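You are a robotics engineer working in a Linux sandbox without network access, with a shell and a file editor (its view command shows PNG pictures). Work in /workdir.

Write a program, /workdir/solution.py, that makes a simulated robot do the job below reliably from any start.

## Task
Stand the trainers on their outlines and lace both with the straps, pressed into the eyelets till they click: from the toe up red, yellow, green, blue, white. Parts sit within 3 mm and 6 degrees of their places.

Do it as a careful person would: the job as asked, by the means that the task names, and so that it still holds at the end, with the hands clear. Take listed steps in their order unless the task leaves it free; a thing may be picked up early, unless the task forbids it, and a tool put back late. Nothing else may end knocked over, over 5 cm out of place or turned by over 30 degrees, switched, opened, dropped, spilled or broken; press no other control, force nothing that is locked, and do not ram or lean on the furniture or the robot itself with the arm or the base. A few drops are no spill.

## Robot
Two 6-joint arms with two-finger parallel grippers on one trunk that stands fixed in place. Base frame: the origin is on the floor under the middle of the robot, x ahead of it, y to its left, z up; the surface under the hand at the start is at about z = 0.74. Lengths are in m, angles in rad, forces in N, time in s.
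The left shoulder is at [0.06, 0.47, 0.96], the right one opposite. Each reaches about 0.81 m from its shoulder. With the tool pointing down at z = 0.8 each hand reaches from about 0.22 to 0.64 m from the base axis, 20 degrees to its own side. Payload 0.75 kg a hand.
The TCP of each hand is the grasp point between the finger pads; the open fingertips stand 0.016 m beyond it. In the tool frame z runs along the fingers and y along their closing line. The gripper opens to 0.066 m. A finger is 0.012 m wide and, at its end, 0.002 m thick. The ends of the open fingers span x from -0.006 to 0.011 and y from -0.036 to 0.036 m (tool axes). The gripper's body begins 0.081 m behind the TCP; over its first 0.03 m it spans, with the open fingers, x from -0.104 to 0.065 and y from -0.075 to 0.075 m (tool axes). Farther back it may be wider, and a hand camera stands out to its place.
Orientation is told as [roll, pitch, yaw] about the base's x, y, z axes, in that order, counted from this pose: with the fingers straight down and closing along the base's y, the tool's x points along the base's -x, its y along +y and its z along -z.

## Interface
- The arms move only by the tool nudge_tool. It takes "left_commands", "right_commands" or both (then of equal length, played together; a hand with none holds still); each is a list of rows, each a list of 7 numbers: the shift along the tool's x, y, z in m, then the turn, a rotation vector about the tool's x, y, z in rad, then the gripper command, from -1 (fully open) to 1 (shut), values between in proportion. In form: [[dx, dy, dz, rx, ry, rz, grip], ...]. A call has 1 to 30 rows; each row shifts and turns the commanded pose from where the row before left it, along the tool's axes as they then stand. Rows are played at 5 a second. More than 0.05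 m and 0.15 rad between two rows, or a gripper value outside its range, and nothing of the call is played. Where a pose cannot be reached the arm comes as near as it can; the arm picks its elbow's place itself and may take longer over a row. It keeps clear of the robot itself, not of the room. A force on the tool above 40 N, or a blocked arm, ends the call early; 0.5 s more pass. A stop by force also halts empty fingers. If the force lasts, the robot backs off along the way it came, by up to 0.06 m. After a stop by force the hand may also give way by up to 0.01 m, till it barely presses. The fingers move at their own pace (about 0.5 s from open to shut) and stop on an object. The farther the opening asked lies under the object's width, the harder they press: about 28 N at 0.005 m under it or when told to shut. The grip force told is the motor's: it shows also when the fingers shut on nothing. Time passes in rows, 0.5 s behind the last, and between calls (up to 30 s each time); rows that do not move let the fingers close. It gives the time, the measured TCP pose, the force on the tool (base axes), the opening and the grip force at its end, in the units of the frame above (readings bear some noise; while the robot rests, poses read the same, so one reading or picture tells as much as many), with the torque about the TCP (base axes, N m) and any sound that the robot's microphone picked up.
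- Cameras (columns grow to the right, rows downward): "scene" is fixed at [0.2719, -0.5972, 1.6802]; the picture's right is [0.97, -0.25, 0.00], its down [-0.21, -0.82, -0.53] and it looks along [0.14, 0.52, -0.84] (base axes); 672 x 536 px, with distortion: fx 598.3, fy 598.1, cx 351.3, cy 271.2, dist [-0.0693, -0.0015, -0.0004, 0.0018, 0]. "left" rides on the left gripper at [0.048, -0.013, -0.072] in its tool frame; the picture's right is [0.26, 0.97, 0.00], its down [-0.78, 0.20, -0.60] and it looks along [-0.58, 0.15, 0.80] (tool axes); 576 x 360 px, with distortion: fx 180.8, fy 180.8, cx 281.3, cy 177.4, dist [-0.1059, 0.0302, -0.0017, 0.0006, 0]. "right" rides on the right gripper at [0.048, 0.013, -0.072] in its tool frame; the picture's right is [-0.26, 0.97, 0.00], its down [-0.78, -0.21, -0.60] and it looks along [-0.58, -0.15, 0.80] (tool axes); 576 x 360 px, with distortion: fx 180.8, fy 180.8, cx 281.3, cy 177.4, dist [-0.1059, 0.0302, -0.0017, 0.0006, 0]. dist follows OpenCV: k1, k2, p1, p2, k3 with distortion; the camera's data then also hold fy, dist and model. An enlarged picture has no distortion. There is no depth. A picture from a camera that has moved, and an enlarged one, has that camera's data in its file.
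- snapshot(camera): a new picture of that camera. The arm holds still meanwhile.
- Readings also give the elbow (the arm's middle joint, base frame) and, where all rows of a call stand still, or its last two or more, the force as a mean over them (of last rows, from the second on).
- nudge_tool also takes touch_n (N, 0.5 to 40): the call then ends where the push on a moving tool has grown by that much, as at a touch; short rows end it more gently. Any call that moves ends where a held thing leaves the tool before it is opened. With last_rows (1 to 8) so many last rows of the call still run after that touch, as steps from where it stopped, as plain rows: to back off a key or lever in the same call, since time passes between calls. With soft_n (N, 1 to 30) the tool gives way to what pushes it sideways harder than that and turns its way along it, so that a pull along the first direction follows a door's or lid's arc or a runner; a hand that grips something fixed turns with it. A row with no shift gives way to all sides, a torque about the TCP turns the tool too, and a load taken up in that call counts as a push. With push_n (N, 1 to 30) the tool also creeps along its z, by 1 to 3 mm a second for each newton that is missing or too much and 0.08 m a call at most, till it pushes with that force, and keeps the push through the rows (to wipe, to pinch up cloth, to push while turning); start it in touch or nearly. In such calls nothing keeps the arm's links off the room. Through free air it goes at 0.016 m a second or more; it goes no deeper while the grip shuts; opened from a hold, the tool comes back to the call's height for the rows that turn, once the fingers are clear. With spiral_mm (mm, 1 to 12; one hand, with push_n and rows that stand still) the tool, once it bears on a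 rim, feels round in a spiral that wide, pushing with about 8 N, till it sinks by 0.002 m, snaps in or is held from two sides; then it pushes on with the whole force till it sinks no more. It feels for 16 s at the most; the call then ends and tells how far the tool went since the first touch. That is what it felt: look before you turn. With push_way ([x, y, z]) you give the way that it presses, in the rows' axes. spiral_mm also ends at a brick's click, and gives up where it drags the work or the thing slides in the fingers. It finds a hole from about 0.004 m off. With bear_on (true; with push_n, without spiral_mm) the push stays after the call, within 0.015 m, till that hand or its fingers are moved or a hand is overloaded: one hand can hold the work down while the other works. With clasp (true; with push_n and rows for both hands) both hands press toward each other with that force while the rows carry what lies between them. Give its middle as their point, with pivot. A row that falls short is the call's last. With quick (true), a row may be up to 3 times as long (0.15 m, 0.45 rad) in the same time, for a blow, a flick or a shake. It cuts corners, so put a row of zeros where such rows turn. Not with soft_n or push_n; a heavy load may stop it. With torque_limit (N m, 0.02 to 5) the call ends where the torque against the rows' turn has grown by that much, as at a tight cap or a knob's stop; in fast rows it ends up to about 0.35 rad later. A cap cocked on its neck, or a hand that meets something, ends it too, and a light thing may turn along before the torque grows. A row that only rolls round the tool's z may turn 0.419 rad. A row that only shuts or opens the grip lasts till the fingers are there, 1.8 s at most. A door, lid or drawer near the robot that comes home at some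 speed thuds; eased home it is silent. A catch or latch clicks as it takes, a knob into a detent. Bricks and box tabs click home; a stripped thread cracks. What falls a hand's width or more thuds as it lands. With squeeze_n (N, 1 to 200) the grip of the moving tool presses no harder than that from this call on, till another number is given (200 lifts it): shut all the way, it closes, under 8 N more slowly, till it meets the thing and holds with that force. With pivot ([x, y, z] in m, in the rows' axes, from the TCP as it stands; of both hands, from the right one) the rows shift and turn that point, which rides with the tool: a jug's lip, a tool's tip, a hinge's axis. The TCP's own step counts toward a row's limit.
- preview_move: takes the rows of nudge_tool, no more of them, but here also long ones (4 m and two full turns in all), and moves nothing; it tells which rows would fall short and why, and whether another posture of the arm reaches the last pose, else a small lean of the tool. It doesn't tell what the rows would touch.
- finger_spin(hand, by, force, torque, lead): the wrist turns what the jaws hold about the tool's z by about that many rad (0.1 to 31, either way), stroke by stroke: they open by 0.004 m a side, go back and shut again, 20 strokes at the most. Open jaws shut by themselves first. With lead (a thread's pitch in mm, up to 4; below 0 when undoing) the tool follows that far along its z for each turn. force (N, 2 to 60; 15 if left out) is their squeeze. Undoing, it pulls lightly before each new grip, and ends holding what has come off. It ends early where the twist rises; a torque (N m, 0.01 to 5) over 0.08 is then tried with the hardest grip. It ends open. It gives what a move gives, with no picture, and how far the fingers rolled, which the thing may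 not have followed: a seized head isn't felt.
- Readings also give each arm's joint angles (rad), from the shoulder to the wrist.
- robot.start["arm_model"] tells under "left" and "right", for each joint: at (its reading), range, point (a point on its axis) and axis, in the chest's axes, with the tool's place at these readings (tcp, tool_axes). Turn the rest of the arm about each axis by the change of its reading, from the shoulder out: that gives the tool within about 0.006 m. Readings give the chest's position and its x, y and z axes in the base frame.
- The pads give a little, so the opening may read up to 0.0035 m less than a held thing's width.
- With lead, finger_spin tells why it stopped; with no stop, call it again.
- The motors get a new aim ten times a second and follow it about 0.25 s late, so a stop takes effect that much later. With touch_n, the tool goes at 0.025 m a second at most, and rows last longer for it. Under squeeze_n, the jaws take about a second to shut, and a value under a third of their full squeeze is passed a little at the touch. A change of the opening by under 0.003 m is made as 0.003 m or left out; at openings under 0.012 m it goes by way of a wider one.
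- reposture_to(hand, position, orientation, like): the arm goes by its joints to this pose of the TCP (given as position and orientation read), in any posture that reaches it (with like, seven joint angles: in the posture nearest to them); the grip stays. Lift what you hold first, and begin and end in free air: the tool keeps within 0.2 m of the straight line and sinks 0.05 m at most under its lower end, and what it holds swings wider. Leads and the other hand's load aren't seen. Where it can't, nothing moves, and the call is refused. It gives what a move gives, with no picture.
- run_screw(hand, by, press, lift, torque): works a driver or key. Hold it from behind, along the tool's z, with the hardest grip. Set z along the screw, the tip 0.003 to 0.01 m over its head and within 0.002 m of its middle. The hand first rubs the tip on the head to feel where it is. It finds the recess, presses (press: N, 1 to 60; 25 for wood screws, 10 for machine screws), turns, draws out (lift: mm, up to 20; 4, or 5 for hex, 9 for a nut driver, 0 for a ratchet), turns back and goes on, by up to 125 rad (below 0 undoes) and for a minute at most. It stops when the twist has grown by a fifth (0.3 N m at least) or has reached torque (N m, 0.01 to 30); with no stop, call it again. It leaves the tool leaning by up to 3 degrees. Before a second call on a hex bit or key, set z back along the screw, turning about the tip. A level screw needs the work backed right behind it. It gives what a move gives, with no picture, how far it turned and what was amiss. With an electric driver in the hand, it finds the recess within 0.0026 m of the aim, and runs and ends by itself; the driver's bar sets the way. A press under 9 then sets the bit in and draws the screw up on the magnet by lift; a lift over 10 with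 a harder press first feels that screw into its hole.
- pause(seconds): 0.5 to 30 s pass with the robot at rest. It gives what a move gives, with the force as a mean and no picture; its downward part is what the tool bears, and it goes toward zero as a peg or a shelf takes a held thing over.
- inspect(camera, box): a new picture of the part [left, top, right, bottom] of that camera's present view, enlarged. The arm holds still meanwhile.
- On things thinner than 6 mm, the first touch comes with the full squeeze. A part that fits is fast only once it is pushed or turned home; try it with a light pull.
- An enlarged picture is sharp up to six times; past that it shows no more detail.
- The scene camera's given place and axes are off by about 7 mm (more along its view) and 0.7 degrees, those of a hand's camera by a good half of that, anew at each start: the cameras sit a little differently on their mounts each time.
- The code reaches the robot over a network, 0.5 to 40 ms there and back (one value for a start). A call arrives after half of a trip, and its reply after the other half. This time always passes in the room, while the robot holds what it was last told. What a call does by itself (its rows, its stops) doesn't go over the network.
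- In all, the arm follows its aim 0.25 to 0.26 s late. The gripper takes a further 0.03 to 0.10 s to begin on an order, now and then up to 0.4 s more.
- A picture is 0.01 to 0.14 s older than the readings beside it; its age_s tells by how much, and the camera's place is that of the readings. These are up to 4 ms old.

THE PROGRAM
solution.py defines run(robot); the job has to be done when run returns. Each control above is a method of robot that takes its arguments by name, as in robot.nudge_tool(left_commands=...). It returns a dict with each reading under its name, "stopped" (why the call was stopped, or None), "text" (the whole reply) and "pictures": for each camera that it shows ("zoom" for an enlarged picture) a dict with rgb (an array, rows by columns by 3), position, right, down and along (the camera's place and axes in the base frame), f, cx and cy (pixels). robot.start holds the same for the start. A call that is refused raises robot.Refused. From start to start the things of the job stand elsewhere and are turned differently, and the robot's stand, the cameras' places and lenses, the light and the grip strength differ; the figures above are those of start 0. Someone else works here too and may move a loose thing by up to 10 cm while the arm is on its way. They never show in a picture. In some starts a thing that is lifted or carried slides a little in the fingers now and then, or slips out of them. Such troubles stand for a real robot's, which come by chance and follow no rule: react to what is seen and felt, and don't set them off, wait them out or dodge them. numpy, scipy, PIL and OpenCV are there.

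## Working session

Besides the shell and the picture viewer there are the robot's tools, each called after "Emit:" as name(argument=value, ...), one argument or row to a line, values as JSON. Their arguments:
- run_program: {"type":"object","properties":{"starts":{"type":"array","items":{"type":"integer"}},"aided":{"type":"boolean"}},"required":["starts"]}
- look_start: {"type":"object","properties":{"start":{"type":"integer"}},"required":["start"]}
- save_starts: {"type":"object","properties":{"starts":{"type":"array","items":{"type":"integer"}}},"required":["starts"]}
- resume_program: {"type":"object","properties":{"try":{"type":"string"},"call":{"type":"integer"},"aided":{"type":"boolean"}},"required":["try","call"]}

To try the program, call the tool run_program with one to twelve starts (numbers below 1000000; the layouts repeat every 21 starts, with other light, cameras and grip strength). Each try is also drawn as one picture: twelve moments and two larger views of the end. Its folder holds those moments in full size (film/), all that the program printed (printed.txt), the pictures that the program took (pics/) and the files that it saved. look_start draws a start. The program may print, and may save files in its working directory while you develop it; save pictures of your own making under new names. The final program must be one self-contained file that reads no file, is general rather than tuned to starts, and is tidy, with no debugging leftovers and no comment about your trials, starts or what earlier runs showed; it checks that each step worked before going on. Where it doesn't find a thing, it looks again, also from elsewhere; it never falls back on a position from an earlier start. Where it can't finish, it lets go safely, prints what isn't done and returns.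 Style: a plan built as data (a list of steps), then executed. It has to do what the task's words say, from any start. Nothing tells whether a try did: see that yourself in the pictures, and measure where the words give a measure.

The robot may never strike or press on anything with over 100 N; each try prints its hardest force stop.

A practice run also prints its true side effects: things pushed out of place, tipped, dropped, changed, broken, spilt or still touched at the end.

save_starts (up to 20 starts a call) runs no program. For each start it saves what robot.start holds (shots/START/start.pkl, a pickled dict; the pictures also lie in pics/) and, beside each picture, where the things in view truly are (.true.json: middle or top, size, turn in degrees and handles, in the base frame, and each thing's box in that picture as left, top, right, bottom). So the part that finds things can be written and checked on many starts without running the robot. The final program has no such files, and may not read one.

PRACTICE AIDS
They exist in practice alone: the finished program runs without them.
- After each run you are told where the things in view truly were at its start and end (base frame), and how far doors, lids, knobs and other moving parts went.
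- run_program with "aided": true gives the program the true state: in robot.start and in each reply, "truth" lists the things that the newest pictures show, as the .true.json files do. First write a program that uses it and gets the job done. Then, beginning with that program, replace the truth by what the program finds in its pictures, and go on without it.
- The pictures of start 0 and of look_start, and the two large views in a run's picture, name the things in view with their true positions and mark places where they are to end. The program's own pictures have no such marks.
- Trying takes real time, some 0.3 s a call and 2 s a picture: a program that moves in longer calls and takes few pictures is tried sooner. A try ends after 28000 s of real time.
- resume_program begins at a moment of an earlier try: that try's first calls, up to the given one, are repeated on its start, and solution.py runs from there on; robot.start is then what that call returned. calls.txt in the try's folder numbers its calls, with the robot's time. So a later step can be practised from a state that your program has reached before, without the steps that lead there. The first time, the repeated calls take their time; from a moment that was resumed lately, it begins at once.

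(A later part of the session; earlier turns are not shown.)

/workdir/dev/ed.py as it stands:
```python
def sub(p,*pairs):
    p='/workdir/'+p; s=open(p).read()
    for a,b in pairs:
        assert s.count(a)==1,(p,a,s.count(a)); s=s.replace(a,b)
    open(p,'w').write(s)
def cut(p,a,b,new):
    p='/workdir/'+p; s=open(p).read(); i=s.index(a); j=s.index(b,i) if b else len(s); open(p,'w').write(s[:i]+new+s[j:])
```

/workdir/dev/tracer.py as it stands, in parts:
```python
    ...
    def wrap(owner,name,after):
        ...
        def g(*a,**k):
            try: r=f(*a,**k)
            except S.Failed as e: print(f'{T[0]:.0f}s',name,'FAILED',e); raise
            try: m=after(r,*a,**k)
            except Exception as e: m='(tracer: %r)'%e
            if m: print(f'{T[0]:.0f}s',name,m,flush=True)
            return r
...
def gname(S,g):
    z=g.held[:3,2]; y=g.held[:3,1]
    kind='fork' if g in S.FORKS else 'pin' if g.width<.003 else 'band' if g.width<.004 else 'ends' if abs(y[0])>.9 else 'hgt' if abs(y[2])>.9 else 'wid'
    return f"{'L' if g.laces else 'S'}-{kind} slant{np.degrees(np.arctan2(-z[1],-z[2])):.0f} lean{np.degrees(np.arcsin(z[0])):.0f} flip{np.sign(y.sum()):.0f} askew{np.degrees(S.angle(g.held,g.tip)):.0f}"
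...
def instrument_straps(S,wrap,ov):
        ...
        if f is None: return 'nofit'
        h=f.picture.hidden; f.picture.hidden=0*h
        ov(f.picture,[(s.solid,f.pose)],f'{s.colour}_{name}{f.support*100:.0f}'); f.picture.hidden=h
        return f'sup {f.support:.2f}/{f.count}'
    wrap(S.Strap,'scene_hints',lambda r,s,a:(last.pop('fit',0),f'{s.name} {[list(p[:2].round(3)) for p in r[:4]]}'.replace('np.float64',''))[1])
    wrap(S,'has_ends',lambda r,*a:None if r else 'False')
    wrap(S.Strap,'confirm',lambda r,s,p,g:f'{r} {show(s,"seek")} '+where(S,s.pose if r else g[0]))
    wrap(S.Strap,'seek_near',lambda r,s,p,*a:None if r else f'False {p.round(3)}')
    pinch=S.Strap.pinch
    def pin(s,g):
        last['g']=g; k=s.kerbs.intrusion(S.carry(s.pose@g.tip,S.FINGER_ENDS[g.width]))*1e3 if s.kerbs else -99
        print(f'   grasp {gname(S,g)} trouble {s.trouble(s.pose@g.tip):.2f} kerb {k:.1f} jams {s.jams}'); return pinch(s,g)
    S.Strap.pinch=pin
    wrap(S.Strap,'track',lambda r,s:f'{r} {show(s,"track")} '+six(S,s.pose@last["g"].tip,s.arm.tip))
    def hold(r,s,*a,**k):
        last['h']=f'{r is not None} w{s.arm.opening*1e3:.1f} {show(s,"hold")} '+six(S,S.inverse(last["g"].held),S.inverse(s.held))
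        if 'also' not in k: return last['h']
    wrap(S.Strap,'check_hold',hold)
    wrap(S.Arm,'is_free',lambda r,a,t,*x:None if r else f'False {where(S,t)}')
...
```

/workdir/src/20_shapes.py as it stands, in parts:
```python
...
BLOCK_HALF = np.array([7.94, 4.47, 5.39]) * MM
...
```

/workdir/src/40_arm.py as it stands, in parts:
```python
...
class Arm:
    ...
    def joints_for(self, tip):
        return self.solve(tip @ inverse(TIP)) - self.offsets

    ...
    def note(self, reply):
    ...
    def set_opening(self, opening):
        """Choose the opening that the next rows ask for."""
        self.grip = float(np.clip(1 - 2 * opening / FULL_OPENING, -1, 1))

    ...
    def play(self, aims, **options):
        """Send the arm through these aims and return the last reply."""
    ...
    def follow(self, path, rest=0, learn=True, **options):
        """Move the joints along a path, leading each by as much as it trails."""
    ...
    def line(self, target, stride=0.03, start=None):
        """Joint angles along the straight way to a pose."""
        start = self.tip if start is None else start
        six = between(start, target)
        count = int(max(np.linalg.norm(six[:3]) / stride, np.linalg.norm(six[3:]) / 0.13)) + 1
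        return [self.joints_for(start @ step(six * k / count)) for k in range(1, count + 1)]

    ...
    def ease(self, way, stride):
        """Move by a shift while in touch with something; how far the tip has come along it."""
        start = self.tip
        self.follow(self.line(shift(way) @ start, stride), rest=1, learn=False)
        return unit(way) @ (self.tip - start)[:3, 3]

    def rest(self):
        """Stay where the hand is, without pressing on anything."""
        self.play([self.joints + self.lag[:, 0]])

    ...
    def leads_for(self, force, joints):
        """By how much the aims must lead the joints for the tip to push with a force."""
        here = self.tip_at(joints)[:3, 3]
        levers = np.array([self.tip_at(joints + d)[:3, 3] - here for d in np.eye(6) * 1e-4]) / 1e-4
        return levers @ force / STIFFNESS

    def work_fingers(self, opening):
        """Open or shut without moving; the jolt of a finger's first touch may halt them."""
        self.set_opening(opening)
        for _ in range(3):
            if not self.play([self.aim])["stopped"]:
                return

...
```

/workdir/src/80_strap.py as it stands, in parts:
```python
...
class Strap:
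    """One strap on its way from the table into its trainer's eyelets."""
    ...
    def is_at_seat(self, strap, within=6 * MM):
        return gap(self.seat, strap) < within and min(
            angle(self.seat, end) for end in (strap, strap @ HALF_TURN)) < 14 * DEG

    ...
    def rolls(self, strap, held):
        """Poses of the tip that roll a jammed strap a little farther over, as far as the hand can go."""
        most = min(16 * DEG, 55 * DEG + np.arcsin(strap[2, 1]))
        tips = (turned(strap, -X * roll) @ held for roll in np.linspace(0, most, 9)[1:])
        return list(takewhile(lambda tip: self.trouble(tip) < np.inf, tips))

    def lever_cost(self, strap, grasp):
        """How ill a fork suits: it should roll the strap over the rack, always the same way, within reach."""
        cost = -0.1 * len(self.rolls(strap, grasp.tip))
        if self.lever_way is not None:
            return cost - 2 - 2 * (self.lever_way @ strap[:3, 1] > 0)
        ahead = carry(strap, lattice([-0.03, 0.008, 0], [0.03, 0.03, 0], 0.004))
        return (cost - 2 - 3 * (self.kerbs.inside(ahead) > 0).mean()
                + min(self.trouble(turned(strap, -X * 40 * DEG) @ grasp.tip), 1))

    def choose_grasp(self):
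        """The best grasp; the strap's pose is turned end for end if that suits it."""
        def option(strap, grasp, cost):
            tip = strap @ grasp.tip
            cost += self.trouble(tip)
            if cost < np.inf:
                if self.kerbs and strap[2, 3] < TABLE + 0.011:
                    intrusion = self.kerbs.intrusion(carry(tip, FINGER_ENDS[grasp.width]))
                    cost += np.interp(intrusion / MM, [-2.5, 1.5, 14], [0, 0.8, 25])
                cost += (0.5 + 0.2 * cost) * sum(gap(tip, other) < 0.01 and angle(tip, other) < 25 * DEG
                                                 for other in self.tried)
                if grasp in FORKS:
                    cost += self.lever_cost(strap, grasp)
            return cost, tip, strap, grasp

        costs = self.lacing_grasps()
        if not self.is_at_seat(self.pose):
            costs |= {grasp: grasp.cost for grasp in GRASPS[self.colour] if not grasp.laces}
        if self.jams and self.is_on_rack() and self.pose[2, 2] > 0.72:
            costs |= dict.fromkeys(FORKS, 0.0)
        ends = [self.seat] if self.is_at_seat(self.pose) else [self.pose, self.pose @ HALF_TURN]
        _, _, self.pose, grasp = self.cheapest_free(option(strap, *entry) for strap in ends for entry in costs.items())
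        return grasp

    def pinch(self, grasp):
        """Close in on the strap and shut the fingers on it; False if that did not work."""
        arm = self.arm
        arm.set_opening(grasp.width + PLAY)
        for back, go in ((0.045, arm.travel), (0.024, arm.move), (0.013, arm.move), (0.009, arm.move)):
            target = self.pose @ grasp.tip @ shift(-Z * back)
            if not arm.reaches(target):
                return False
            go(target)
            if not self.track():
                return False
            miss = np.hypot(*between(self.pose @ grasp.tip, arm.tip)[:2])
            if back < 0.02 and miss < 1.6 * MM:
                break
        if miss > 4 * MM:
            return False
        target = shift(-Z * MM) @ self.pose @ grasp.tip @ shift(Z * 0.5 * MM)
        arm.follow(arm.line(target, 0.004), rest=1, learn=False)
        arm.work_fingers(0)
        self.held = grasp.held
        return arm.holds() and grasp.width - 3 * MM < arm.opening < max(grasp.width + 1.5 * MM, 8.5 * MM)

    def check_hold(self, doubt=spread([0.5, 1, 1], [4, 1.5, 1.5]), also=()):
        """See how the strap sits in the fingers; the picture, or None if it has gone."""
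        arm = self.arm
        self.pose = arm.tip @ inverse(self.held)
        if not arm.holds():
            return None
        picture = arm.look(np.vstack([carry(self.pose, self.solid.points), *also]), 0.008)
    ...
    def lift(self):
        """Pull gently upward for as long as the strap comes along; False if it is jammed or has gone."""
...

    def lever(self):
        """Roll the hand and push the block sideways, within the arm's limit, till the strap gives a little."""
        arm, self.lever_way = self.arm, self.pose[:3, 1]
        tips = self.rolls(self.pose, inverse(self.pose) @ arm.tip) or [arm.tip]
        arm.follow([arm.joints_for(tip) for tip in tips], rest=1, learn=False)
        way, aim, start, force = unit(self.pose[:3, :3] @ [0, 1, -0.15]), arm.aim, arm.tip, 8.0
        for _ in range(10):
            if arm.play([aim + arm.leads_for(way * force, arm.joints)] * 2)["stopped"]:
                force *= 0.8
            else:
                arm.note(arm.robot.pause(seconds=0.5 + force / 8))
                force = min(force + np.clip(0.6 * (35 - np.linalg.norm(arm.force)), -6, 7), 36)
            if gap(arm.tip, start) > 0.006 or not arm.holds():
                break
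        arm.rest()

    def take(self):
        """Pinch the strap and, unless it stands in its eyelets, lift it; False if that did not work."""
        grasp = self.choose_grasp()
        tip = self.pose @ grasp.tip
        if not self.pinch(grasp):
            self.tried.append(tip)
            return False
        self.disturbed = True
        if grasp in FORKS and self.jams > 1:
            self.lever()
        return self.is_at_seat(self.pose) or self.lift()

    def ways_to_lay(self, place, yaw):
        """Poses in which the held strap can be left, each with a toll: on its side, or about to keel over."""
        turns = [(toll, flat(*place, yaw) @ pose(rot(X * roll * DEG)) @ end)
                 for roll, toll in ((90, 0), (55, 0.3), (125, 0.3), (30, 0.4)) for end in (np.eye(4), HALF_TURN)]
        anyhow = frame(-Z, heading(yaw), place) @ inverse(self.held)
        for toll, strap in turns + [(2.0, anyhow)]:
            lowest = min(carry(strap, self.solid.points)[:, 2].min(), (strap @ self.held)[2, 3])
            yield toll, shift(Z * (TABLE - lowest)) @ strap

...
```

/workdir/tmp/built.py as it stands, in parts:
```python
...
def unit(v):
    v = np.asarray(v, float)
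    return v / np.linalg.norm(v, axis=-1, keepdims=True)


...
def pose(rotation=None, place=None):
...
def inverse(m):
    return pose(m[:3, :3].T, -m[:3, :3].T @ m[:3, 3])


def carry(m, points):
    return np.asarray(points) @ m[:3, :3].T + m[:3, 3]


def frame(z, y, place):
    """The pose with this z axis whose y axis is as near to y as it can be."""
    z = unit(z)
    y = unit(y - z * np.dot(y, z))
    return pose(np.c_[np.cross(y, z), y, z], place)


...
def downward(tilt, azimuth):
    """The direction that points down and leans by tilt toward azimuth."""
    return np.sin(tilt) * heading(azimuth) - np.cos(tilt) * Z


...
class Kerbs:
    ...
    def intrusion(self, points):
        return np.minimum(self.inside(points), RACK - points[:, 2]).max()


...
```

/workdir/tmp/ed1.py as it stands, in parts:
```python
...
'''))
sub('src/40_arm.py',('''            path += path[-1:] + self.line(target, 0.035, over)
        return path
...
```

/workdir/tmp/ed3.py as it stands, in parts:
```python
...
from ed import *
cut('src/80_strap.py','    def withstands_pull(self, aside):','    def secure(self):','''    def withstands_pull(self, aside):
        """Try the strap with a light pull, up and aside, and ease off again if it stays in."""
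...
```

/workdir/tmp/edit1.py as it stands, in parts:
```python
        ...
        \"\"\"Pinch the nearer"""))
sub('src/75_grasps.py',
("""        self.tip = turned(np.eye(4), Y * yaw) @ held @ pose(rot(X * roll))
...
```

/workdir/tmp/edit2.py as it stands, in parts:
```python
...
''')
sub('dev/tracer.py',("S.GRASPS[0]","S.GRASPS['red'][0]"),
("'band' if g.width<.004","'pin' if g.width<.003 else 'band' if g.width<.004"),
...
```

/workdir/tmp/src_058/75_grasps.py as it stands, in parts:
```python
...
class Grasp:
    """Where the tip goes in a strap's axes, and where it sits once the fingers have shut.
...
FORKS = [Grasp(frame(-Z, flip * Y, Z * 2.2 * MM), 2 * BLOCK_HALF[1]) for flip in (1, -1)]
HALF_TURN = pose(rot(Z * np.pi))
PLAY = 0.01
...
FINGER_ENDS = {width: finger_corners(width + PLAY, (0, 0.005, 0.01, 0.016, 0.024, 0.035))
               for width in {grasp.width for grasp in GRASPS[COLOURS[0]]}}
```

```bash
cd /workdir && cp -r src tmp/src_061 && cat dev/ed.py && python - <<'EOF'
import sys; sys.path.insert(0,'dev')
from ed import *
sub('src/75_grasps.py',
('''HALF_TURN = pose''','''POKES = [Grasp(frame(downward(slant * DEG, 90 * DEG), flip * Z, [0, -BLOCK_HALF[1], 12 * MM]), 0)
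         for slant in (69, 58, 80) for flip in (1, -1)]
HALF_TURN = pose'''))
sub('src/80_strap.py',
('''        """How ill a fork suits: it should roll the strap over the rack, always the same way, within reach."""
        cost = -0.1''','''        """How ill a fork or poke suits: it should roll the strap over the rack, always the same way, within reach."""
        if grasp in POKES:
            return -4.45 if strap[2, 1] < -0.2 else np.inf
        cost = -0.1'''),
('''                if grasp in FORKS:
                    cost +=''','''                if grasp in FORKS + POKES:
                    cost +='''),
('dict.fromkeys(FORKS, 0.0)','dict.fromkeys(FORKS + POKES, 0.0)'),
('''    def pinch(self, grasp):
        """Close in on the strap and shut the fingers on it; False if that did not work."""
        arm = self.arm
        arm.set_opening(grasp.width + PLAY)
''','''    def close_in(self, grasp, opening):
        """Bring the fingers to the strap, looking as they go; False if that did not work."""
        arm = self.arm
        arm.set_opening(opening)
'''),
('''        arm.follow(arm.line(target, 0.004), rest=1, learn=False)
        arm.work_fingers(0)
        self.held = grasp.held
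''','''        arm.follow(arm.line(target, 0.004), rest=1, learn=False)
        return True

    def pinch(self, grasp):
        """Shut the fingers on the strap; False if that did not work."""
        arm = self.arm
        if not self.close_in(grasp, grasp.width + PLAY):
            return False
        arm.work_fingers(0)
        self.held = grasp.held
'''))
cut('src/80_strap.py','    def lever(self):','    def ways_to_lay(','''    def lever(self):
        """Roll the hand, with the block between the fingers, and push it sideways."""
        arm, self.lever_way = self.arm, self.pose[:3, 1]
        tips = self.rolls(self.pose, inverse(self.pose) @ arm.tip) or [arm.tip]
        arm.follow([arm.joints_for(tip) for tip in tips], rest=1, learn=False)
        arm.shove(unit(self.pose[:3, :3] @ [0, 1, -0.15]))

    def poke(self, grasp):
        """Push a strap that already leans farther over, with the shut fingers."""
        arm = self.arm
        if self.close_in(grasp, 0):
            arm.shove(unit(self.pose[:3, 1] + arm.tip[:3, 2]))
            arm.ease(-0.02 * arm.tip[:3, 2], 0.008)

    def take(self):
        """Pinch the strap and, unless it stands in its eyelets, lift it; False if that did not work."""
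        grasp = self.choose_grasp()
        tip = self.pose @ grasp.tip
        if grasp in POKES:
            self.poke(grasp)
        if grasp in POKES or not self.pinch(grasp):
            self.tried.append(tip)
            return False
        self.disturbed = True
        if grasp in FORKS and self.jams > 1:
            self.lever()
        return self.is_at_seat(self.pose) or self.lift()

''')
sub('src/40_arm.py',('''    def work_fingers(self''','''    def shove(self, way):
        """Push harder and harder, short of the arm's stop, till what the tip bears on gives a little."""
        aim, start, force = self.aim, self.tip, 8.0
        for _ in range(10):
            if self.play([aim + self.leads_for(way * force, self.joints)] * 2)["stopped"]:
                force *= 0.8
            else:
                self.note(self.robot.pause(seconds=0.5 + force / 8))
                force = min(force + np.clip(0.6 * (35 - np.linalg.norm(self.force)), -6, 7), 36)
            if gap(self.tip, start) > 0.006:
                break
        self.rest()

    def work_fingers(self'''))
sub('dev/tracer.py',
("kind='fork' if g in S.FORKS else","kind='poke' if g in S.POKES else 'fork' if g in S.FORKS else"),
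('''    pinch=S.Strap.pinch
    def pin(s,g):
        last['g']=g; k=s.kerbs.intrusion(S.carry(s.pose@g.tip,S.FINGER_ENDS[g.width]))*1e3 if s.kerbs else -99''','''    pinch=S.Strap.close_in
    def pin(s,g,o):
        last['g']=g; k=s.kerbs.intrusion(S.carry(s.pose@g.tip,S.FINGER_ENDS[g.width]))*1e3 if s.kerbs and g.width else -99'''),
("return pinch(s,g)\n    S.Strap.pinch=pin","return pinch(s,g,o)\n    S.Strap.close_in=pin\n    wrap(S.Arm,'shove',lambda r,a,w:f'{w.round(2)} F{a.force}')"))
EOF
diff tmp/src_061/80_strap.py src/80_strap.py | head -120; nproc; free -m; grep -n "BLOCK" src/20_shapes.py | head
```

```text
def sub(p,*pairs):
    p='/workdir/'+p; s=open(p).read()
    for a,b in pairs:
        assert s.count(a)==1,(p,a,s.count(a)); s=s.replace(a,b)
    open(p,'w').write(s)
def cut(p,a,b,new):
    p='/workdir/'+p; s=open(p).read(); i=s.index(a); j=s.index(b,i) if b else len(s); open(p,'w').write(s[:i]+new+s[j:])
183c183,185
<         """How ill a fork suits: it should roll the strap over the rack, always the same way, within reach."""
---
>         """How ill a fork or poke suits: it should roll the strap over the rack, always the same way, within reach."""
>         if grasp in POKES:
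>             return -4.45 if strap[2, 1] < -0.2 else np.inf
202c204
<                 if grasp in FORKS:
---
>                 if grasp in FORKS + POKES:
210c212
<             costs |= dict.fromkeys(FORKS, 0.0)
---
>             costs |= dict.fromkeys(FORKS + POKES, 0.0)
215,216c217,218
<     def pinch(self, grasp):
<         """Close in on the strap and shut the fingers on it; False if that did not work."""
---
>     def close_in(self, grasp, opening):
>         """Bring the fingers to the strap, looking as they go; False if that did not work."""
218c220
<         arm.set_opening(grasp.width + PLAY)
---
>         arm.set_opening(opening)
232a235,241
>         return True
> 
>     def pinch(self, grasp):
>         """Shut the fingers on the strap; False if that did not work."""
>         arm = self.arm
>         if not self.close_in(grasp, grasp.width + PLAY):
>             return False
270c279
<         """Roll the hand and push the block sideways, within the arm's limit, till the strap gives a little."""
---
>         """Roll the hand, with the block between the fingers, and push it sideways."""
274,283c283,290
<         way, aim, start, force = unit(self.pose[:3, :3] @ [0, 1, -0.15]), arm.aim, arm.tip, 8.0
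<         for _ in range(10):
<             if arm.play([aim + arm.leads_for(way * force, arm.joints)] * 2)["stopped"]:
<                 force *= 0.8
<             else:
<                 arm.note(arm.robot.pause(seconds=0.5 + force / 8))
<                 force = min(force + np.clip(0.6 * (35 - np.linalg.norm(arm.force)), -6, 7), 36)
<             if gap(arm.tip, start) > 0.006 or not arm.holds():
<                 break
<         arm.rest()
---
>         arm.shove(unit(self.pose[:3, :3] @ [0, 1, -0.15]))
> 
>     def poke(self, grasp):
>         """Push a strap that already leans farther over, with the shut fingers."""
>         arm = self.arm
>         if self.close_in(grasp, 0):
>             arm.shove(unit(self.pose[:3, 1] + arm.tip[:3, 2]))
>             arm.ease(-0.02 * arm.tip[:3, 2], 0.008)
289c296,298
<         if not self.pinch(grasp):
---
>         if grasp in POKES:
>             self.poke(grasp)
>         if grasp in POKES or not self.pinch(grasp):
2
               total        used        free      shared  buff/cache   available
Mem:            3984         381        3568          13         288        3603
Swap:              0           0           0
9:BLOCK_HALF = np.array([7.94, 4.47, 5.39]) * MM
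10:BLOCK = np.array([0, 0, 9.56]) * MM
82:    corner = BLOCK_HALF + (ball - 1) * 2.4 * MM
83:    lumps = [BLOCK + np.vstack([corner * [i, j, k]
103:    return strap @ pose(rot(vector), BLOCK) @ shift(-BLOCK)
```

```bash
cd /workdir && cat tmp/replay.py; cat tmp/odd.sh; timeout 300 python tmp/replay.py 060_start23 08 1 2>&1 | tail -8 | cut -c1-200
cat > solution.py <<'EOF'
import sys; sys.path.insert(0,'/workdir/dev'); import e6
def run(robot): e6.run(robot)
EOF
df -h /workdir | tail -1; du -sh runs
```

```text
"""replay recorded calls from a checkpoint with the present code: replay.py run ck nsteps"""
import sys,os; sys.path.insert(0,'/workdir/dev')
os.makedirs('/workdir/tmp/rp',exist_ok=True); os.chdir('/workdir/tmp/rp')
from e6 import *
class Done(BaseException): pass
class Rep:
    Refused=ValueError
    def __init__(s,R,k): s.R,s.k=R,k; s.start=unpack(R[0][2])
    def __getattr__(s,name):
        if name.startswith('__'): raise AttributeError
        def call(**kw):
            s.k+=1
            if s.k>=len(s.R) or s.R[s.k][0]!=name: raise Done
            return unpack(s.R[s.k][2])
        return call
for run in sys.argv[1].split(','):
    R=read_rec(run); f=glob.glob(f'/workdir/runs/{run}/ck{int(sys.argv[2]):02d}*pkl')[0]
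    c,k=pickle.load(open(f,'rb')); attach(c,Rep(R,int(f.split('call')[1].split('_')[0]))); print('##',run)
    try:
        for task in S.PLAN[k:k+int(sys.argv[3])]: print(task,S.carry_out(c,*task)); c.robot.pause()
    except Done: print('diverged')
#!/bin/bash
# odd.sh runs: one line per step that had hiccups
for r in "$@"; do grep -av '^$' /workdir/runs/$r/printed.txt | python3 -c "
import sys,re
ev=[];t0=0;out=[]
for l in sys.stdin:
    l=re.sub(' +',' ',l.strip())
    if l.startswith('== checkpoint'):
        w=l.split(); t=float(w[6])
        if ev: out.append(f'  {w[2]} {\" \".join(w[7:])} {t-t0:.0f}s: '+' '.join(ev))
        ev=[];t0=t; continue
    for pat,tag in (('pinch False','PINCH'),('lift False','LIFT'),('track False','trk'),('withstands_pull False','PULL'),('thread False','THREAD'),('seek_near False','seek'),('lever','lever'),('left the tool','LEFT'),('thud','THUD'),(' pop','POP'),('FAILED','FAILED'),('Error','ERROR'),('stopped in','stop'),('BLIND','blind'),('take False','TAKE'),('set_down False','SETDOWN'),('is_seated [a-z]+ False','NOTSEATED'),('check_hold False','GONE'),('out of reach','REACH'),('MEND','MEND')):
        if re.search(pat,l): ev.append(tag)
print('$r',f'{t0:.0f}s',' '.join(ev)); print('\n'.join(o[:170] for o in out))
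"; done
232s press None [ 0.5 -0.4 -0.4] [-0.4 -0.   0. ] F[ 12.1 -16.1  -2.4]
233s ease 8 -> 1.8
233s measure [-0.1 -1.1 -0.1] [-1.3 -0.  -0.2] shoe [-0.8  2.  -0.5] [ 0.1 -0.3 -0.2] hold True w15.0 sup 0.80/232 [-1.1 -1.4 -4. ] [-5.9  4.8 -0.3]
234s ease -3 -> 1.9
234s measure [ 0.  -1.1  0.1] [-1.1  0.1 -0.5] shoe [ 0.8  2.3 -1.9] [ 0.  -1.4 -0.1] hold True w15.0 sup 0.80/221 [-1.1 -1.4 -4. ] [-6.3  4.9 -0.5]
234s withstands_pull True w15.0
238s thread True [-1.5 18.2 15.9] [-1.4  0.3 -0.4] F[ 13.  -18.1  -6.8]
('lace', 'right', 'red') None
/dev/vda        252G   24G   58G  30% /
23G	runs
```

```bash
cd /workdir && cat solution.py && ls runs | tail -3 && sed -i "s/('lever','lever'),/('lever','lever'),('poke','poke'),/" tmp/odd.sh
```

```text
import sys; sys.path.insert(0,'/workdir/dev'); import e6
def run(robot): e6.run(robot)
060_start37
060_start56
061_start5
```

Emit:
run_program(
  starts=[89,46,50,96,55,77,59,60,43],
)

```text
start 89: the program ran to its end; ended at 946 s after 785 calls; force stops 13, the hardest at 43 N; side effects: none; picture: runs/062_start89/film.png
truly, at the start (base frame, m): washed left trainer middle [0.592, -0.226, 0.801], turned 90.0 degrees; washed right trainer middle [0.588, 0.183, 0.801], turned 90.0 degrees; red lace strap middle [0.68, -0.34, 0.744], turned -115.0 degrees; yellow lace strap middle [0.605, -0.363, 0.757], turned -90.0 degrees; green lace strap middle [0.385, -0.236, 0.744], turned -45.0 degrees; blue lace strap middle [0.512, -0.359, 0.758], turned -96.0 degrees; white lace strap middle [0.485, -0.363, 0.757], turned -90.0 degrees; red lace strap middle [0.666, 0.317, 0.744], turned -172.0 degrees; yellow lace strap middle [0.388, 0.356, 0.744], turned -154.0 degrees; green lace strap middle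 [0.622, 0.379, 0.744], turned -180.0 degrees; blue lace strap middle [0.352, 0.25, 0.744], turned 124.0 degrees; white lace strap middle [0.525, 0.303, 0.757], turned -90.0 degrees; tongue of the washed right trainer middle [0.59, 0.184, 0.828], turned to -0.0 degrees (shut 0.0, open 50.0); tongue of the washed left trainer middle [0.593, -0.228, 0.828], turned to -0.0 degrees (shut 0.0, open 50.0); blue foam bottle middle [0.53, 0.415, 0.793], turned -90.0 degrees
truly, at the end (base frame, m): washed left trainer middle [0.559, -0.097, 0.813], turned 89.0 degrees; washed right trainer middle [0.559, 0.038, 0.813], turned 91.0 degrees; red lace strap middle [0.525, -0.098, 0.836], turned -91.0 degrees; yellow lace strap middle [0.541, -0.099, 0.845], turned -92.0 degrees; green lace strap middle [0.557, -0.099, 0.854], turned 88.0 degrees; blue lace strap middle [0.573, -0.1, 0.863], turned 89.0 degrees; white lace strap middle [0.589, -0.1, 0.87], turned -92.0 degrees; red lace strap middle [0.525, 0.039, 0.836], turned 91.0 degrees; yellow lace strap middle [0.541, 0.04, 0.845], turned 92.0 degrees; green lace strap middle [0.557, 0.04, 0.854], turned 92.0 degrees; blue lace strap middle [0.573, 0.04, 0.863], turned 90.0 degrees; white lace strap middle [0.589, 0.04, 0.87], turned -88.0 degrees
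truly, parts that move: tongue of the washed right trainer turns from 0 (shut) to 50 (open) degrees: -0 at the start, -0 to -0 on the way, -0 at the end; tongue of the washed left trainer turns from 0 (shut) to 50 (open) degrees: -0 at the start, -0 to -0 on the way, -0 at the end

start 46: the program ran to its end; ended at 1140 s after 1008 calls; force stops 2, the hardest at 40 N; side effects: none; picture: runs/062_start46/film.png
truly, at the start (base frame, m): washed left trainer middle [0.56, -0.246, 0.801], turned 90.0 degrees; washed right trainer middle [0.573, 0.187, 0.801], turned 93.0 degrees; red lace strap middle [0.427, -0.386, 0.757], turned -22.0 degrees; yellow lace strap middle [0.282, -0.165, 0.744], turned 78.0 degrees; green lace strap middle [0.282, -0.275, 0.744], turned 24.0 degrees; blue lace strap middle [0.723, -0.373, 0.744], turned 47.0 degrees; white lace strap middle [0.41, -0.334, 0.744], turned 51.0 degrees; red lace strap middle [0.339, 0.174, 0.744], turned 175.0 degrees; yellow lace strap middle [0.363, 0.299, 0.744], turned 125.0 degrees; green lace strap middle [0.605, 0.303, 0.757], turned -90.0 degrees; blue lace strap middle [0.728, 0.288, 0.744], turned -9.0 degrees; white lace strap middle [0.621, 0.401, 0.744], turned -100.0 degrees; tongue of the washed right trainer middle [0.575, 0.189, 0.828], turned to -0.0 degrees (shut 0.0, open 50.0); tongue of the washed left trainer middle [0.562, -0.248, 0.828], turned to -0.0 degrees (shut 0.0, open 50.0); pleated air filter middle [0.435, -0.53, 0.75], turned -90.0 degrees; cartridge cap middle [0.6, -0.457, 0.753], turned -90.0 degrees
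truly, at the end (base frame, m): washed left trainer middle [0.562, -0.099, 0.813], turned 91.0 degrees; washed right trainer middle [0.562, 0.036, 0.813], turned 90.0 degrees; red lace strap middle [0.528, -0.101, 0.836], turned 90.0 degrees; yellow lace strap middle [0.544, -0.101, 0.845], turned 90.0 degrees; green lace strap middle [0.557, -0.1, 0.851], turned -89.0 degrees; blue lace strap middle [0.379, -0.23, 0.744], turned -101.0 degrees; white lace strap middle [0.41, -0.334, 0.744], turned 51.0 degrees; red lace strap middle [0.527, 0.038, 0.836], turned 91.0 degrees; yellow lace strap middle [0.543, 0.038, 0.845], turned 91.0 degrees; green lace strap middle [0.559, 0.038, 0.854], turned -89.0 degrees; blue lace strap middle [0.728, 0.288, 0.744], turned -9.0 degrees; white lace strap middle [0.621, 0.401, 0.744], turned -100.0 degrees; pleated air filter middle [0.435, -0.53, 0.75], turned -90.0 degrees; filter grille middle [0.518, -0.53, 0.747], turned -90.0 degrees; tongue of the washed left trainer middle [0.563, -0.101, 0.84], turned to -0.0 degrees (shut 0.0, open 50.0); cartridge cap middle [0.6, -0.457, 0.753], turned -90.0 degrees
truly, parts that move: tongue of the washed right trainer turns from 0 (shut) to 50 (open) degrees: -0 at the start, -0 to -0 on the way, -0 at the end; tongue of the washed left trainer turns from 0 (shut) to 50 (open) degrees: -0 at the start, -0 to -0 on the way, -0 at the end

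start 50: the program ran to its end; ended at 938 s after 787 calls; force stops 3, the hardest at 66 N; side effects: none; picture: runs/062_start50/film.png
truly, at the start (base frame, m): washed left trainer middle [0.575, -0.244, 0.801], turned 93.0 degrees; washed right trainer middle [0.56, 0.186, 0.801], turned 90.0 degrees; red lace strap middle [0.716, -0.356, 0.744], turned 4.0 degrees; yellow lace strap middle [0.605, -0.363, 0.757], turned -90.0 degrees; green lace strap middle [0.445, -0.363, 0.757], turned -90.0 degrees; blue lace strap middle [0.294, -0.264, 0.744], turned 7.0 degrees; white lace strap middle [0.332, -0.173, 0.744], turned 120.0 degrees; red lace strap middle [0.302, 0.11, 0.744], turned -96.0 degrees; yellow lace strap middle [0.351, 0.099, 0.744], turned -88.0 degrees; green lace strap middle [0.68, 0.296, 0.744], turned -154.0 degrees; blue lace strap middle [0.469, 0.275, 0.757], turned -172.0 degrees; white lace strap middle [0.326, 0.298, 0.744], turned 130.0 degrees; tongue of the washed left trainer middle [0.576, -0.246, 0.828], turned to -0.0 degrees (shut 0.0, open 50.0); tongue of the washed right trainer middle [0.562, 0.187, 0.828], turned to -0.0 degrees (shut 0.0, open 50.0); cartridge cap middle [0.6, -0.457, 0.753], turned -90.0 degrees; pleated air filter middle [0.435, -0.53, 0.75], turned -90.0 degrees
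truly, at the end (base frame, m): washed left trainer middle [0.559, -0.1, 0.813], turned 90.0 degrees; washed right trainer middle [0.558, 0.038, 0.813], turned 91.0 degrees; red lace strap middle [0.525, -0.101, 0.836], turned 89.0 degrees; yellow lace strap middle [0.541, -0.102, 0.845], turned -90.0 degrees; green lace strap middle [0.557, -0.102, 0.854], turned -90.0 degrees; blue lace strap middle [0.573, -0.102, 0.863], turned 90.0 degrees; white lace strap middle [0.589, -0.102, 0.87], turned 91.0 degrees; red lace strap middle [0.524, 0.039, 0.836], turned 92.0 degrees; yellow lace strap middle [0.54, 0.039, 0.845], turned 91.0 degrees; green lace strap middle [0.556, 0.04, 0.854], turned 91.0 degrees; blue lace strap middle [0.572, 0.04, 0.863], turned -89.0 degrees; white lace strap middle [0.588, 0.04, 0.87], turned 92.0 degrees
truly, parts that move: tongue of the washed left trainer turns from 0 (shut) to 50 (open) degrees: -0 at the start, -0 to -0 on the way, -0 at the end; tongue of the washed right trainer turns from 0 (shut) to 50 (open) degrees: -0 at the start, -0 to -0 on the way, -0 at the end

start 96: the program ran to its end; ended at 972 s after 831 calls; force stops 2, the hardest at 40 N; side effects: none; picture: runs/062_start96/film.png
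truly, at the start (base frame, m): washed left trainer middle [0.445, -0.228, 0.801], turned 89.0 degrees; washed right trainer middle [0.596, 0.17, 0.801], turned 88.0 degrees; red lace strap middle [0.667, -0.349, 0.744], turned -110.0 degrees; yellow lace strap middle [0.328, -0.353, 0.744], turned 84.0 degrees; green lace strap middle [0.322, -0.022, 0.744], turned 117.0 degrees; blue lace strap middle [0.573, -0.32, 0.757], turned -23.0 degrees; white lace strap middle [0.681, -0.203, 0.744], turned -100.0 degrees; red lace strap middle [0.565, 0.303, 0.757], turned -90.0 degrees; yellow lace strap middle [0.697, 0.283, 0.744], turned 114.0 degrees; green lace strap middle [0.316, 0.133, 0.744], turned 74.0 degrees; blue lace strap middle [0.485, 0.303, 0.757], turned -90.0 degrees; white lace strap middle [0.602, 0.416, 0.744], turned 37.0 degrees; tongue of the washed left trainer middle [0.447, -0.23, 0.828], turned to -0.0 degrees (shut 0.0, open 50.0); tongue of the washed right trainer middle [0.597, 0.171, 0.828], turned to -0.0 degrees (shut 0.0, open 50.0); pleated air filter middle [0.435, -0.53, 0.75], turned -90.0 degrees; filter grille middle [0.518, -0.53, 0.747], turned -90.0 degrees
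truly, at the end (base frame, m): washed left trainer middle [0.558, -0.099, 0.813], turned 90.0 degrees; washed right trainer middle [0.558, 0.039, 0.813], turned 91.0 degrees; red lace strap middle [0.524, -0.1, 0.836], turned 88.0 degrees; yellow lace strap middle [0.54, -0.101, 0.845], turned 89.0 degrees; green lace strap middle [0.556, -0.101, 0.854], turned 89.0 degrees; blue lace strap middle [0.572, -0.101, 0.863], turned -91.0 degrees; white lace strap middle [0.588, -0.101, 0.87], turned 88.0 degrees; red lace strap middle [0.524, 0.04, 0.836], turned -89.0 degrees; yellow lace strap middle [0.54, 0.04, 0.845], turned 91.0 degrees; green lace strap middle [0.556, 0.041, 0.854], turned 91.0 degrees; blue lace strap middle [0.572, 0.041, 0.863], turned -89.0 degrees; white lace strap middle [0.588, 0.041, 0.87], turned 90.0 degrees
truly, parts that move: tongue of the washed left trainer turns from 0 (shut) to 50 (open) degrees: -0 at the start, -0 to -0 on the way, -0 at the end; tongue of the washed right trainer turns from 0 (shut) to 50 (open) degrees: -0 at the start, -0 to -0 on the way, -0 at the end

start 55: the program ran to its end; ended at 999 s after 817 calls; force stops 0; side effects: none; picture: runs/062_start55/film.png
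truly, at the start (base frame, m): washed left trainer middle [0.49, -0.237, 0.801], turned 92.0 degrees; washed right trainer middle [0.577, 0.185, 0.801], turned 91.0 degrees; red lace strap middle [0.71, -0.379, 0.744], turned 106.0 degrees; yellow lace strap middle [0.694, -0.251, 0.744], turned 13.0 degrees; green lace strap middle [0.445, -0.363, 0.757], turned -90.0 degrees; blue lace strap middle [0.268, -0.323, 0.744], turned 149.0 degrees; white lace strap middle [0.363, -0.42, 0.744], turned -26.0 degrees; red lace strap middle [0.683, 0.287, 0.744], turned 18.0 degrees; yellow lace strap middle [0.34, 0.289, 0.744], turned -122.0 degrees; green lace strap middle [0.612, 0.414, 0.744], turned 143.0 degrees; blue lace strap middle [0.343, 0.122, 0.744], turned -135.0 degrees; white lace strap middle [0.5, 0.349, 0.755], turned -30.0 degrees; tongue of the washed right trainer middle [0.579, 0.186, 0.828], turned to -0.0 degrees (shut 0.0, open 50.0); tongue of the washed left trainer middle [0.492, -0.239, 0.828], turned to -0.0 degrees (shut 0.0, open 50.0); blue foam bottle middle [0.53, 0.415, 0.793], turned -90.0 degrees
truly, at the end (base frame, m): washed left trainer middle [0.558, -0.097, 0.813], turned 89.0 degrees; washed right trainer middle [0.559, 0.038, 0.813], turned 91.0 degrees; red lace strap middle [0.524, -0.098, 0.836], turned 89.0 degrees; yellow lace strap middle [0.54, -0.099, 0.845], turned 89.0 degrees; green lace strap middle [0.556, -0.099, 0.854], turned 89.0 degrees; blue lace strap middle [0.572, -0.1, 0.863], turned 89.0 degrees; white lace strap middle [0.588, -0.1, 0.87], turned 88.0 degrees; red lace strap middle [0.524, 0.039, 0.836], turned 92.0 degrees; yellow lace strap middle [0.54, 0.04, 0.845], turned 92.0 degrees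; green lace strap middle [0.557, 0.04, 0.854], turned 91.0 degrees; blue lace strap middle [0.573, 0.041, 0.863], turned 91.0 degrees; white lace strap middle [0.589, 0.041, 0.87], turned -88.0 degrees
truly, parts that move: tongue of the washed right trainer turns from 0 (shut) to 50 (open) degrees: -0 at the start, -0 to -0 on the way, -0 at the end; tongue of the washed left trainer turns from 0 (shut) to 50 (open) degrees: -0 at the start, -0 to -0 on the way, -0 at the end

start 77: the program ran to its end; ended at 929 s after 778 calls; force stops 6, the hardest at 40 N; side effects: none; picture: runs/062_start77/film.png
truly, at the start (base frame, m): washed left trainer middle [0.558, -0.249, 0.801], turned 88.0 degrees; washed right trainer middle [0.586, 0.19, 0.801], turned 91.0 degrees; red lace strap middle [0.525, -0.363, 0.757], turned -90.0 degrees; yellow lace strap middle [0.605, -0.363, 0.757], turned -90.0 degrees; green lace strap middle [0.487, -0.361, 0.758], turned 119.0 degrees; blue lace strap middle [0.69, -0.392, 0.744], turned 66.0 degrees; white lace strap middle [0.334, -0.233, 0.744], turned 56.0 degrees; yellow lace strap middle [0.268, 0.18, 0.744], turned 51.0 degrees; green lace strap middle [0.634, 0.395, 0.744], turned 1.0 degrees; blue lace strap middle [0.332, 0.034, 0.744], turned -90.0 degrees; white lace strap middle [0.525, 0.303, 0.757], turned -90.0 degrees; tongue of the washed right trainer middle [0.588, 0.191, 0.828], turned to -0.0 degrees (shut 0.0, open 50.0); tongue of the washed left trainer middle [0.56, -0.252, 0.828], turned to -0.0 degrees (shut 0.0, open 50.0); blue foam bottle middle [0.53, 0.415, 0.793], turned -90.0 degrees
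truly, at the end (base frame, m): washed left trainer middle [0.559, -0.097, 0.813], turned 89.0 degrees; washed right trainer middle [0.558, 0.038, 0.813], turned 91.0 degrees; red lace strap middle [0.525, -0.098, 0.836], turned -92.0 degrees; yellow lace strap middle [0.541, -0.099, 0.845], turned -91.0 degrees; green lace strap middle [0.557, -0.099, 0.854], turned 88.0 degrees; blue lace strap middle [0.573, -0.1, 0.863], turned 88.0 degrees; white lace strap middle [0.589, -0.1, 0.87], turned 87.0 degrees; red lace strap middle [0.524, 0.039, 0.836], turned 91.0 degrees; yellow lace strap middle [0.54, 0.039, 0.845], turned 91.0 degrees; green lace strap middle [0.556, 0.04, 0.854], turned 92.0 degrees; blue lace strap middle [0.572, 0.04, 0.863], turned 92.0 degrees; white lace strap middle [0.588, 0.04, 0.87], turned 92.0 degrees
truly, parts that move: tongue of the washed right trainer turns from 0 (shut) to 50 (open) degrees: -0 at the start, -0 to -0 on the way, -0 at the end; tongue of the washed left trainer turns from 0 (shut) to 50 (open) degrees: -0 at the start, -0 to -0 on the way, -0 at the end

start 59: the program ran to its end; ended at 935 s after 839 calls; force stops 8, the hardest at 40 N; side effects: none; picture: runs/062_start59/film.png
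truly, at the start (base frame, m): washed left trainer middle [0.58, -0.241, 0.801], turned 89.0 degrees; washed right trainer middle [0.556, 0.181, 0.801], turned 91.0 degrees; red lace strap middle [0.337, -0.104, 0.744], turned 40.0 degrees; yellow lace strap middle [0.649, -0.339, 0.744], turned 59.0 degrees; green lace strap middle [0.44, -0.339, 0.757], turned 17.0 degrees; blue lace strap middle [0.565, -0.363, 0.757], turned -90.0 degrees; white lace strap middle [0.294, -0.277, 0.744], turned 144.0 degrees; red lace strap middle [0.322, 0.269, 0.744], turned -137.0 degrees; yellow lace strap middle [0.582, 0.427, 0.744], turned 94.0 degrees; green lace strap middle [0.605, 0.303, 0.757], turned -90.0 degrees; blue lace strap middle [0.324, 0.128, 0.744], turned 52.0 degrees; white lace strap middle [0.717, 0.291, 0.744], turned -19.0 degrees; tongue of the washed left trainer middle [0.581, -0.243, 0.828], turned to -0.0 degrees (shut 0.0, open 50.0); cartridge cap middle [0.6, -0.457, 0.753], turned -90.0 degrees; pleated air filter middle [0.435, -0.53, 0.75], turned -90.0 degrees; filter grille middle [0.518, -0.53, 0.747], turned -90.0 degrees
truly, at the end (base frame, m): washed left trainer middle [0.56, -0.1, 0.813], turned 90.0 degrees; washed right trainer middle [0.56, 0.038, 0.813], turned 91.0 degrees; red lace strap middle [0.526, -0.101, 0.836], turned 89.0 degrees; yellow lace strap middle [0.542, -0.102, 0.845], turned 90.0 degrees; green lace strap middle [0.558, -0.102, 0.854], turned -90.0 degrees; blue lace strap middle [0.574, -0.102, 0.863], turned -89.0 degrees; white lace strap middle [0.59, -0.102, 0.87], turned 91.0 degrees; red lace strap middle [0.526, 0.038, 0.836], turned 92.0 degrees; yellow lace strap middle [0.542, 0.039,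 0.845], turned 92.0 degrees; green lace strap middle [0.558, 0.04, 0.854], turned -89.0 degrees; blue lace strap middle [0.574, 0.04, 0.863], turned 92.0 degrees; white lace strap middle [0.59, 0.04, 0.87], turned 91.0 degrees
truly, parts that move: tongue of the washed left trainer turns from 0 (shut) to 50 (open) degrees: -0 at the start, -0 to -0 on the way, -0 at the end; tongue of the washed right trainer turns from 0 (shut) to 50 (open) degrees: -0 at the start, -0 to -0 on the way, -0 at the end

start 60: the program ran to its end; ended at 1090 s after 944 calls; force stops 33, the hardest at 42 N; side effects: none; picture: runs/062_start60/film.png
truly, at the start (base frame, m): washed left trainer middle [0.568, -0.238, 0.801], turned 92.0 degrees; washed right trainer middle [0.594, 0.177, 0.801], turned 96.0 degrees; red lace strap middle [0.279, -0.251, 0.744], turned -65.0 degrees; yellow lace strap middle [0.696, -0.338, 0.744], turned 18.0 degrees; green lace strap middle [0.377, -0.248, 0.744], turned -79.0 degrees; blue lace strap middle [0.445, -0.361, 0.758], turned -108.0 degrees; white lace strap middle [0.295, -0.332, 0.744], turned 142.0 degrees; red lace strap middle [0.731, 0.298, 0.744], turned -63.0 degrees; yellow lace strap middle [0.47, 0.304, 0.758], turned 76.0 degrees; green lace strap middle [0.616, 0.422, 0.744], turned -57.0 degrees; blue lace strap middle [0.301, 0.287, 0.744], turned -145.0 degrees; white lace strap middle [0.274, 0.208, 0.744], turned -27.0 degrees; tongue of the washed left trainer middle [0.57, -0.24, 0.828], turned to -0.0 degrees (shut 0.0, open 50.0); tongue of the washed right trainer middle [0.596, 0.178, 0.828], turned to -0.0 degrees (shut 0.0, open 50.0); blue foam bottle middle [0.53, 0.415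, 0.793], turned -90.0 degrees
truly, at the end (base frame, m): washed left trainer middle [0.558, -0.097, 0.813], turned 89.0 degrees; washed right trainer middle [0.559, 0.038, 0.813], turned 91.0 degrees; red lace strap middle [0.524, -0.098, 0.836], turned 89.0 degrees; yellow lace strap middle [0.54, -0.099, 0.845], turned 87.0 degrees; green lace strap middle [0.377, -0.248, 0.744], turned -79.0 degrees; blue lace strap middle [0.445, -0.361, 0.758], turned -108.0 degrees; white lace strap middle [0.295, -0.332, 0.744], turned 142.0 degrees; red lace strap middle [0.525, 0.039, 0.836], turned 92.0 degrees; yellow lace strap middle [0.47, 0.304, 0.758], turned 77.0 degrees; green lace strap middle [0.616, 0.422, 0.744], turned -57.0 degrees; blue lace strap middle [0.301, 0.287, 0.744], turned -145.0 degrees; white lace strap middle [0.274, 0.208, 0.744], turned -27.0 degrees; blue foam bottle middle [0.53, 0.415, 0.793], turned -90.0 degrees; green foam bottle middle [0.53, 0.505, 0.793], turned -90.0 degrees; pump head middle [0.4, 0.598, 0.751], turned -90.0 degrees; blue pump collar middle [0.477, 0.603, 0.754], turned -90.0 degrees
truly, parts that move: tongue of the washed left trainer turns from 0 (shut) to 50 (open) degrees: -0 at the start, -0 to -0 on the way, -0 at the end; tongue of the washed right trainer turns from 0 (shut) to 50 (open) degrees: -0 at the start, -0 to -0 on the way, -0 at the end

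start 43: the program ran to its end; ended at 1251 s after 1116 calls; force stops 0; side effects: none; picture: runs/062_start43/film.png
truly, at the start (base frame, m): washed left trainer middle [0.539, -0.234, 0.801], turned 87.0 degrees; washed right trainer middle [0.557, 0.178, 0.801], turned 85.0 degrees; red lace strap middle [0.387, -0.376, 0.744], turned 69.0 degrees; yellow lace strap middle [0.7, -0.358, 0.744], turned -69.0 degrees; green lace strap middle [0.445, -0.363, 0.757], turned -90.0 degrees; blue lace strap middle [0.315, -0.248, 0.744], turned -134.0 degrees; white lace strap middle [0.355, -0.094, 0.744], turned 69.0 degrees; red lace strap middle [0.35, 0.267, 0.744], turned -56.0 degrees; yellow lace strap middle [0.332, 0.149, 0.744], turned -149.0 degrees; green lace strap middle [0.509, 0.356, 0.744], turned -2.0 degrees; blue lace strap middle [0.631, 0.4, 0.744], turned 39.0 degrees; white lace strap middle [0.663, 0.298, 0.744], turned -22.0 degrees; tongue of the washed right trainer middle [0.559, 0.179, 0.828], turned to -0.0 degrees (shut 0.0, open 50.0); tongue of the washed left trainer middle [0.54, -0.236, 0.828], turned to -0.0 degrees (shut 0.0, open 50.0); blue foam bottle middle [0.53, 0.415, 0.793], turned -90.0 degrees
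truly, at the end (base frame, m): washed left trainer middle [0.558, -0.098, 0.813], turned 89.0 degrees; washed right trainer middle [0.559, 0.04, 0.813], turned 90.0 degrees; red lace strap middle [0.524, -0.098, 0.836], turned -93.0 degrees; yellow lace strap middle [0.54, -0.099, 0.845], turned 88.0 degrees; green lace strap middle [0.556, -0.1, 0.854], turned 88.0 degrees; blue lace strap middle [0.572, -0.1, 0.863], turned 89.0 degrees; white lace strap middle [0.588, -0.1, 0.87], turned 87.0 degrees; red lace strap middle [0.525, 0.041, 0.836], turned 90.0 degrees; yellow lace strap middle [0.541, 0.042, 0.845], turned 91.0 degrees; green lace strap middle [0.557, 0.042, 0.854], turned 91.0 degrees; blue lace strap middle [0.573, 0.042, 0.863], turned 89.0 degrees; white lace strap middle [0.589, 0.042, 0.87], turned 89.0 degrees
truly, parts that move: tongue of the washed right trainer turns from 0 (shut) to 50 (open) degrees: -0 at the start, -0 to -0 on the way, -0 at the end; tongue of the washed left trainer turns from 0 (shut) to 50 (open) degrees: -0 at the start, -0 to -0 on the way, -0 at the end
```

```bash
cd /workdir && tmp/odd.sh 062_start{89,46,50,96,55,77,59,60,43}; cat tmp/lg.sh
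```

```text
062_start89 939s 
  8 lace left red 119s: POP NOTSEATED NOTSEATED MEND
  11 lace right yellow 76s: stop
  14 lace left blue 227s: stop LIFT stop LIFT stop stop stop stop lever stop LIFT stop stop stop lever stop LIFT stop poke poke
  16 lace left white 52s: blind
062_start46 521s LEFT stop LIFT POP PULL THREAD NOTSEATED NOTSEATED seek seek seek seek seek PINCH NOTSEATED PINCH NOTSEATED PINCH NOTSEATED trk PINCH NOTSEATED PINCH NOTSEATED seek seek seek seek seek PINCH NOTSEATED seek seek seek seek seek PINCH NOTSEATED seek seek seek seek PINCH NOTSEATED trk PINCH NOTSEATED trk PINCH NOTSEATED PINCH NOTSEATED trk PINCH NOTSEATED trk PINCH NOTSEATED trk PINCH FAILED FAILED NOTSEATED PINCH NOTSEATED PINCH NOTSEATED trk PINCH NOTSEATED PINCH NOTSEATED FAILED
  8 lace left red 89s: stop LIFT stop
  11 lace right yellow 124s: trk PINCH
  12 lace left green 64s: LEFT THUD stop THREAD
062_start50 930s 
  9 lace right red 101s: PULL PULL
  10 lace left yellow 95s: PINCH
  12 lace left green 44s: stop stop
  15 lace right blue 136s: LEFT stop LIFT LEFT stop LIFT lever stop
  17 lace right white 98s: PULL
062_start96 964s 
  12 lace left green 126s: seek seek seek seek seek seek seek seek seek seek seek seek PULL
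  14 lace left blue 119s: stop stop LIFT seek
  16 lace left white 128s: seek seek seek seek
062_start55 991s 
  13 lace right green 100s: PINCH LEFT THUD stop GONE
  16 lace left white 167s: seek trk PINCH seek seek PINCH
  17 lace right white 122s: PINCH blind blind blind blind blind blind THREAD
062_start77 923s 
  8 lace left red 38s: stop
  12 lace left green 159s: LEFT stop LIFT stop stop LEFT stop LIFT stop lever stop LIFT lever stop
  13 lace right green 127s: LEFT THUD stop THREAD trk PINCH
  15 lace right blue 81s: PULL
062_start59 928s 
  8 lace left red 85s: PULL
  11 lace right yellow 115s: stop stop stop stop stop FAILED stop FAILED stop PULL PULL
  12 lace left green 66s: stop stop LIFT
  14 lace left blue 40s: stop
  15 lace right blue 88s: PULL
  16 lace left white 107s: seek seek seek seek seek seek seek seek
  18 inspect left 17s: FAILED FAILED FAILED FAILED
062_start60 469s stop LEFT stop LIFT stop LEFT stop LIFT stop LIFT stop LIFT stop LIFT stop LIFT stop LEFT stop LIFT stop LIFT stop LEFT stop LIFT stop LIFT stop LIFT stop LEFT stop LIFT stop LEFT stop LIFT stop LIFT FAILED stop LIFT stop LIFT stop LIFT stop LIFT stop LIFT stop LIFT stop LEFT stop LIFT stop LEFT stop LIFT stop LIFT stop LIFT stop LIFT stop LEFT stop LIFT stop LEFT stop LIFT stop LIFT FAILED FAILED
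  8 lace left red 206s: stop PULL PULL POP PULL blind blind THREAD LEFT stop GONE PINCH MEND
  9 lace right red 64s: stop stop stop stop
062_start43 1245s 
  8 lace left red 212s: POP NOTSEATED NOTSEATED LEFT stop LIFT NOTSEATED PINCH NOTSEATED PINCH NOTSEATED PINCH NOTSEATED MEND
  10 lace left yellow 60s: PULL
  13 lace right green 129s: seek seek seek seek seek seek LEFT stop PINCH
  14 lace left blue 148s: POP NOTSEATED NOTSEATED trk PINCH NOTSEATED PULL MEND
  16 lace left white 257s: seek seek seek seek seek seek trk PINCH seek seek seek trk PINCH seek seek seek seek seek seek seek seek seek seek PINCH PULL blind blind blind
#!/bin/bash
# lg.sh run from [to] [width]: condensed log
grep -v '^$' /workdir/runs/$1/printed.txt | sed -n "/checkpoint $2 /,/checkpoint ${3:-99} /p" | sed 's/  */ /g; s/\[ /[/g; s/ \]/]/g; s/the force on the tool passed its limit at \([0-9]*\) N (the readings\?/\1N/; s/stopped in row \([0-9]*\) ([a-z]* hand):/stop r\1/; s/; the commanded pose is now the//' | cut -c1-${4:-150}
```

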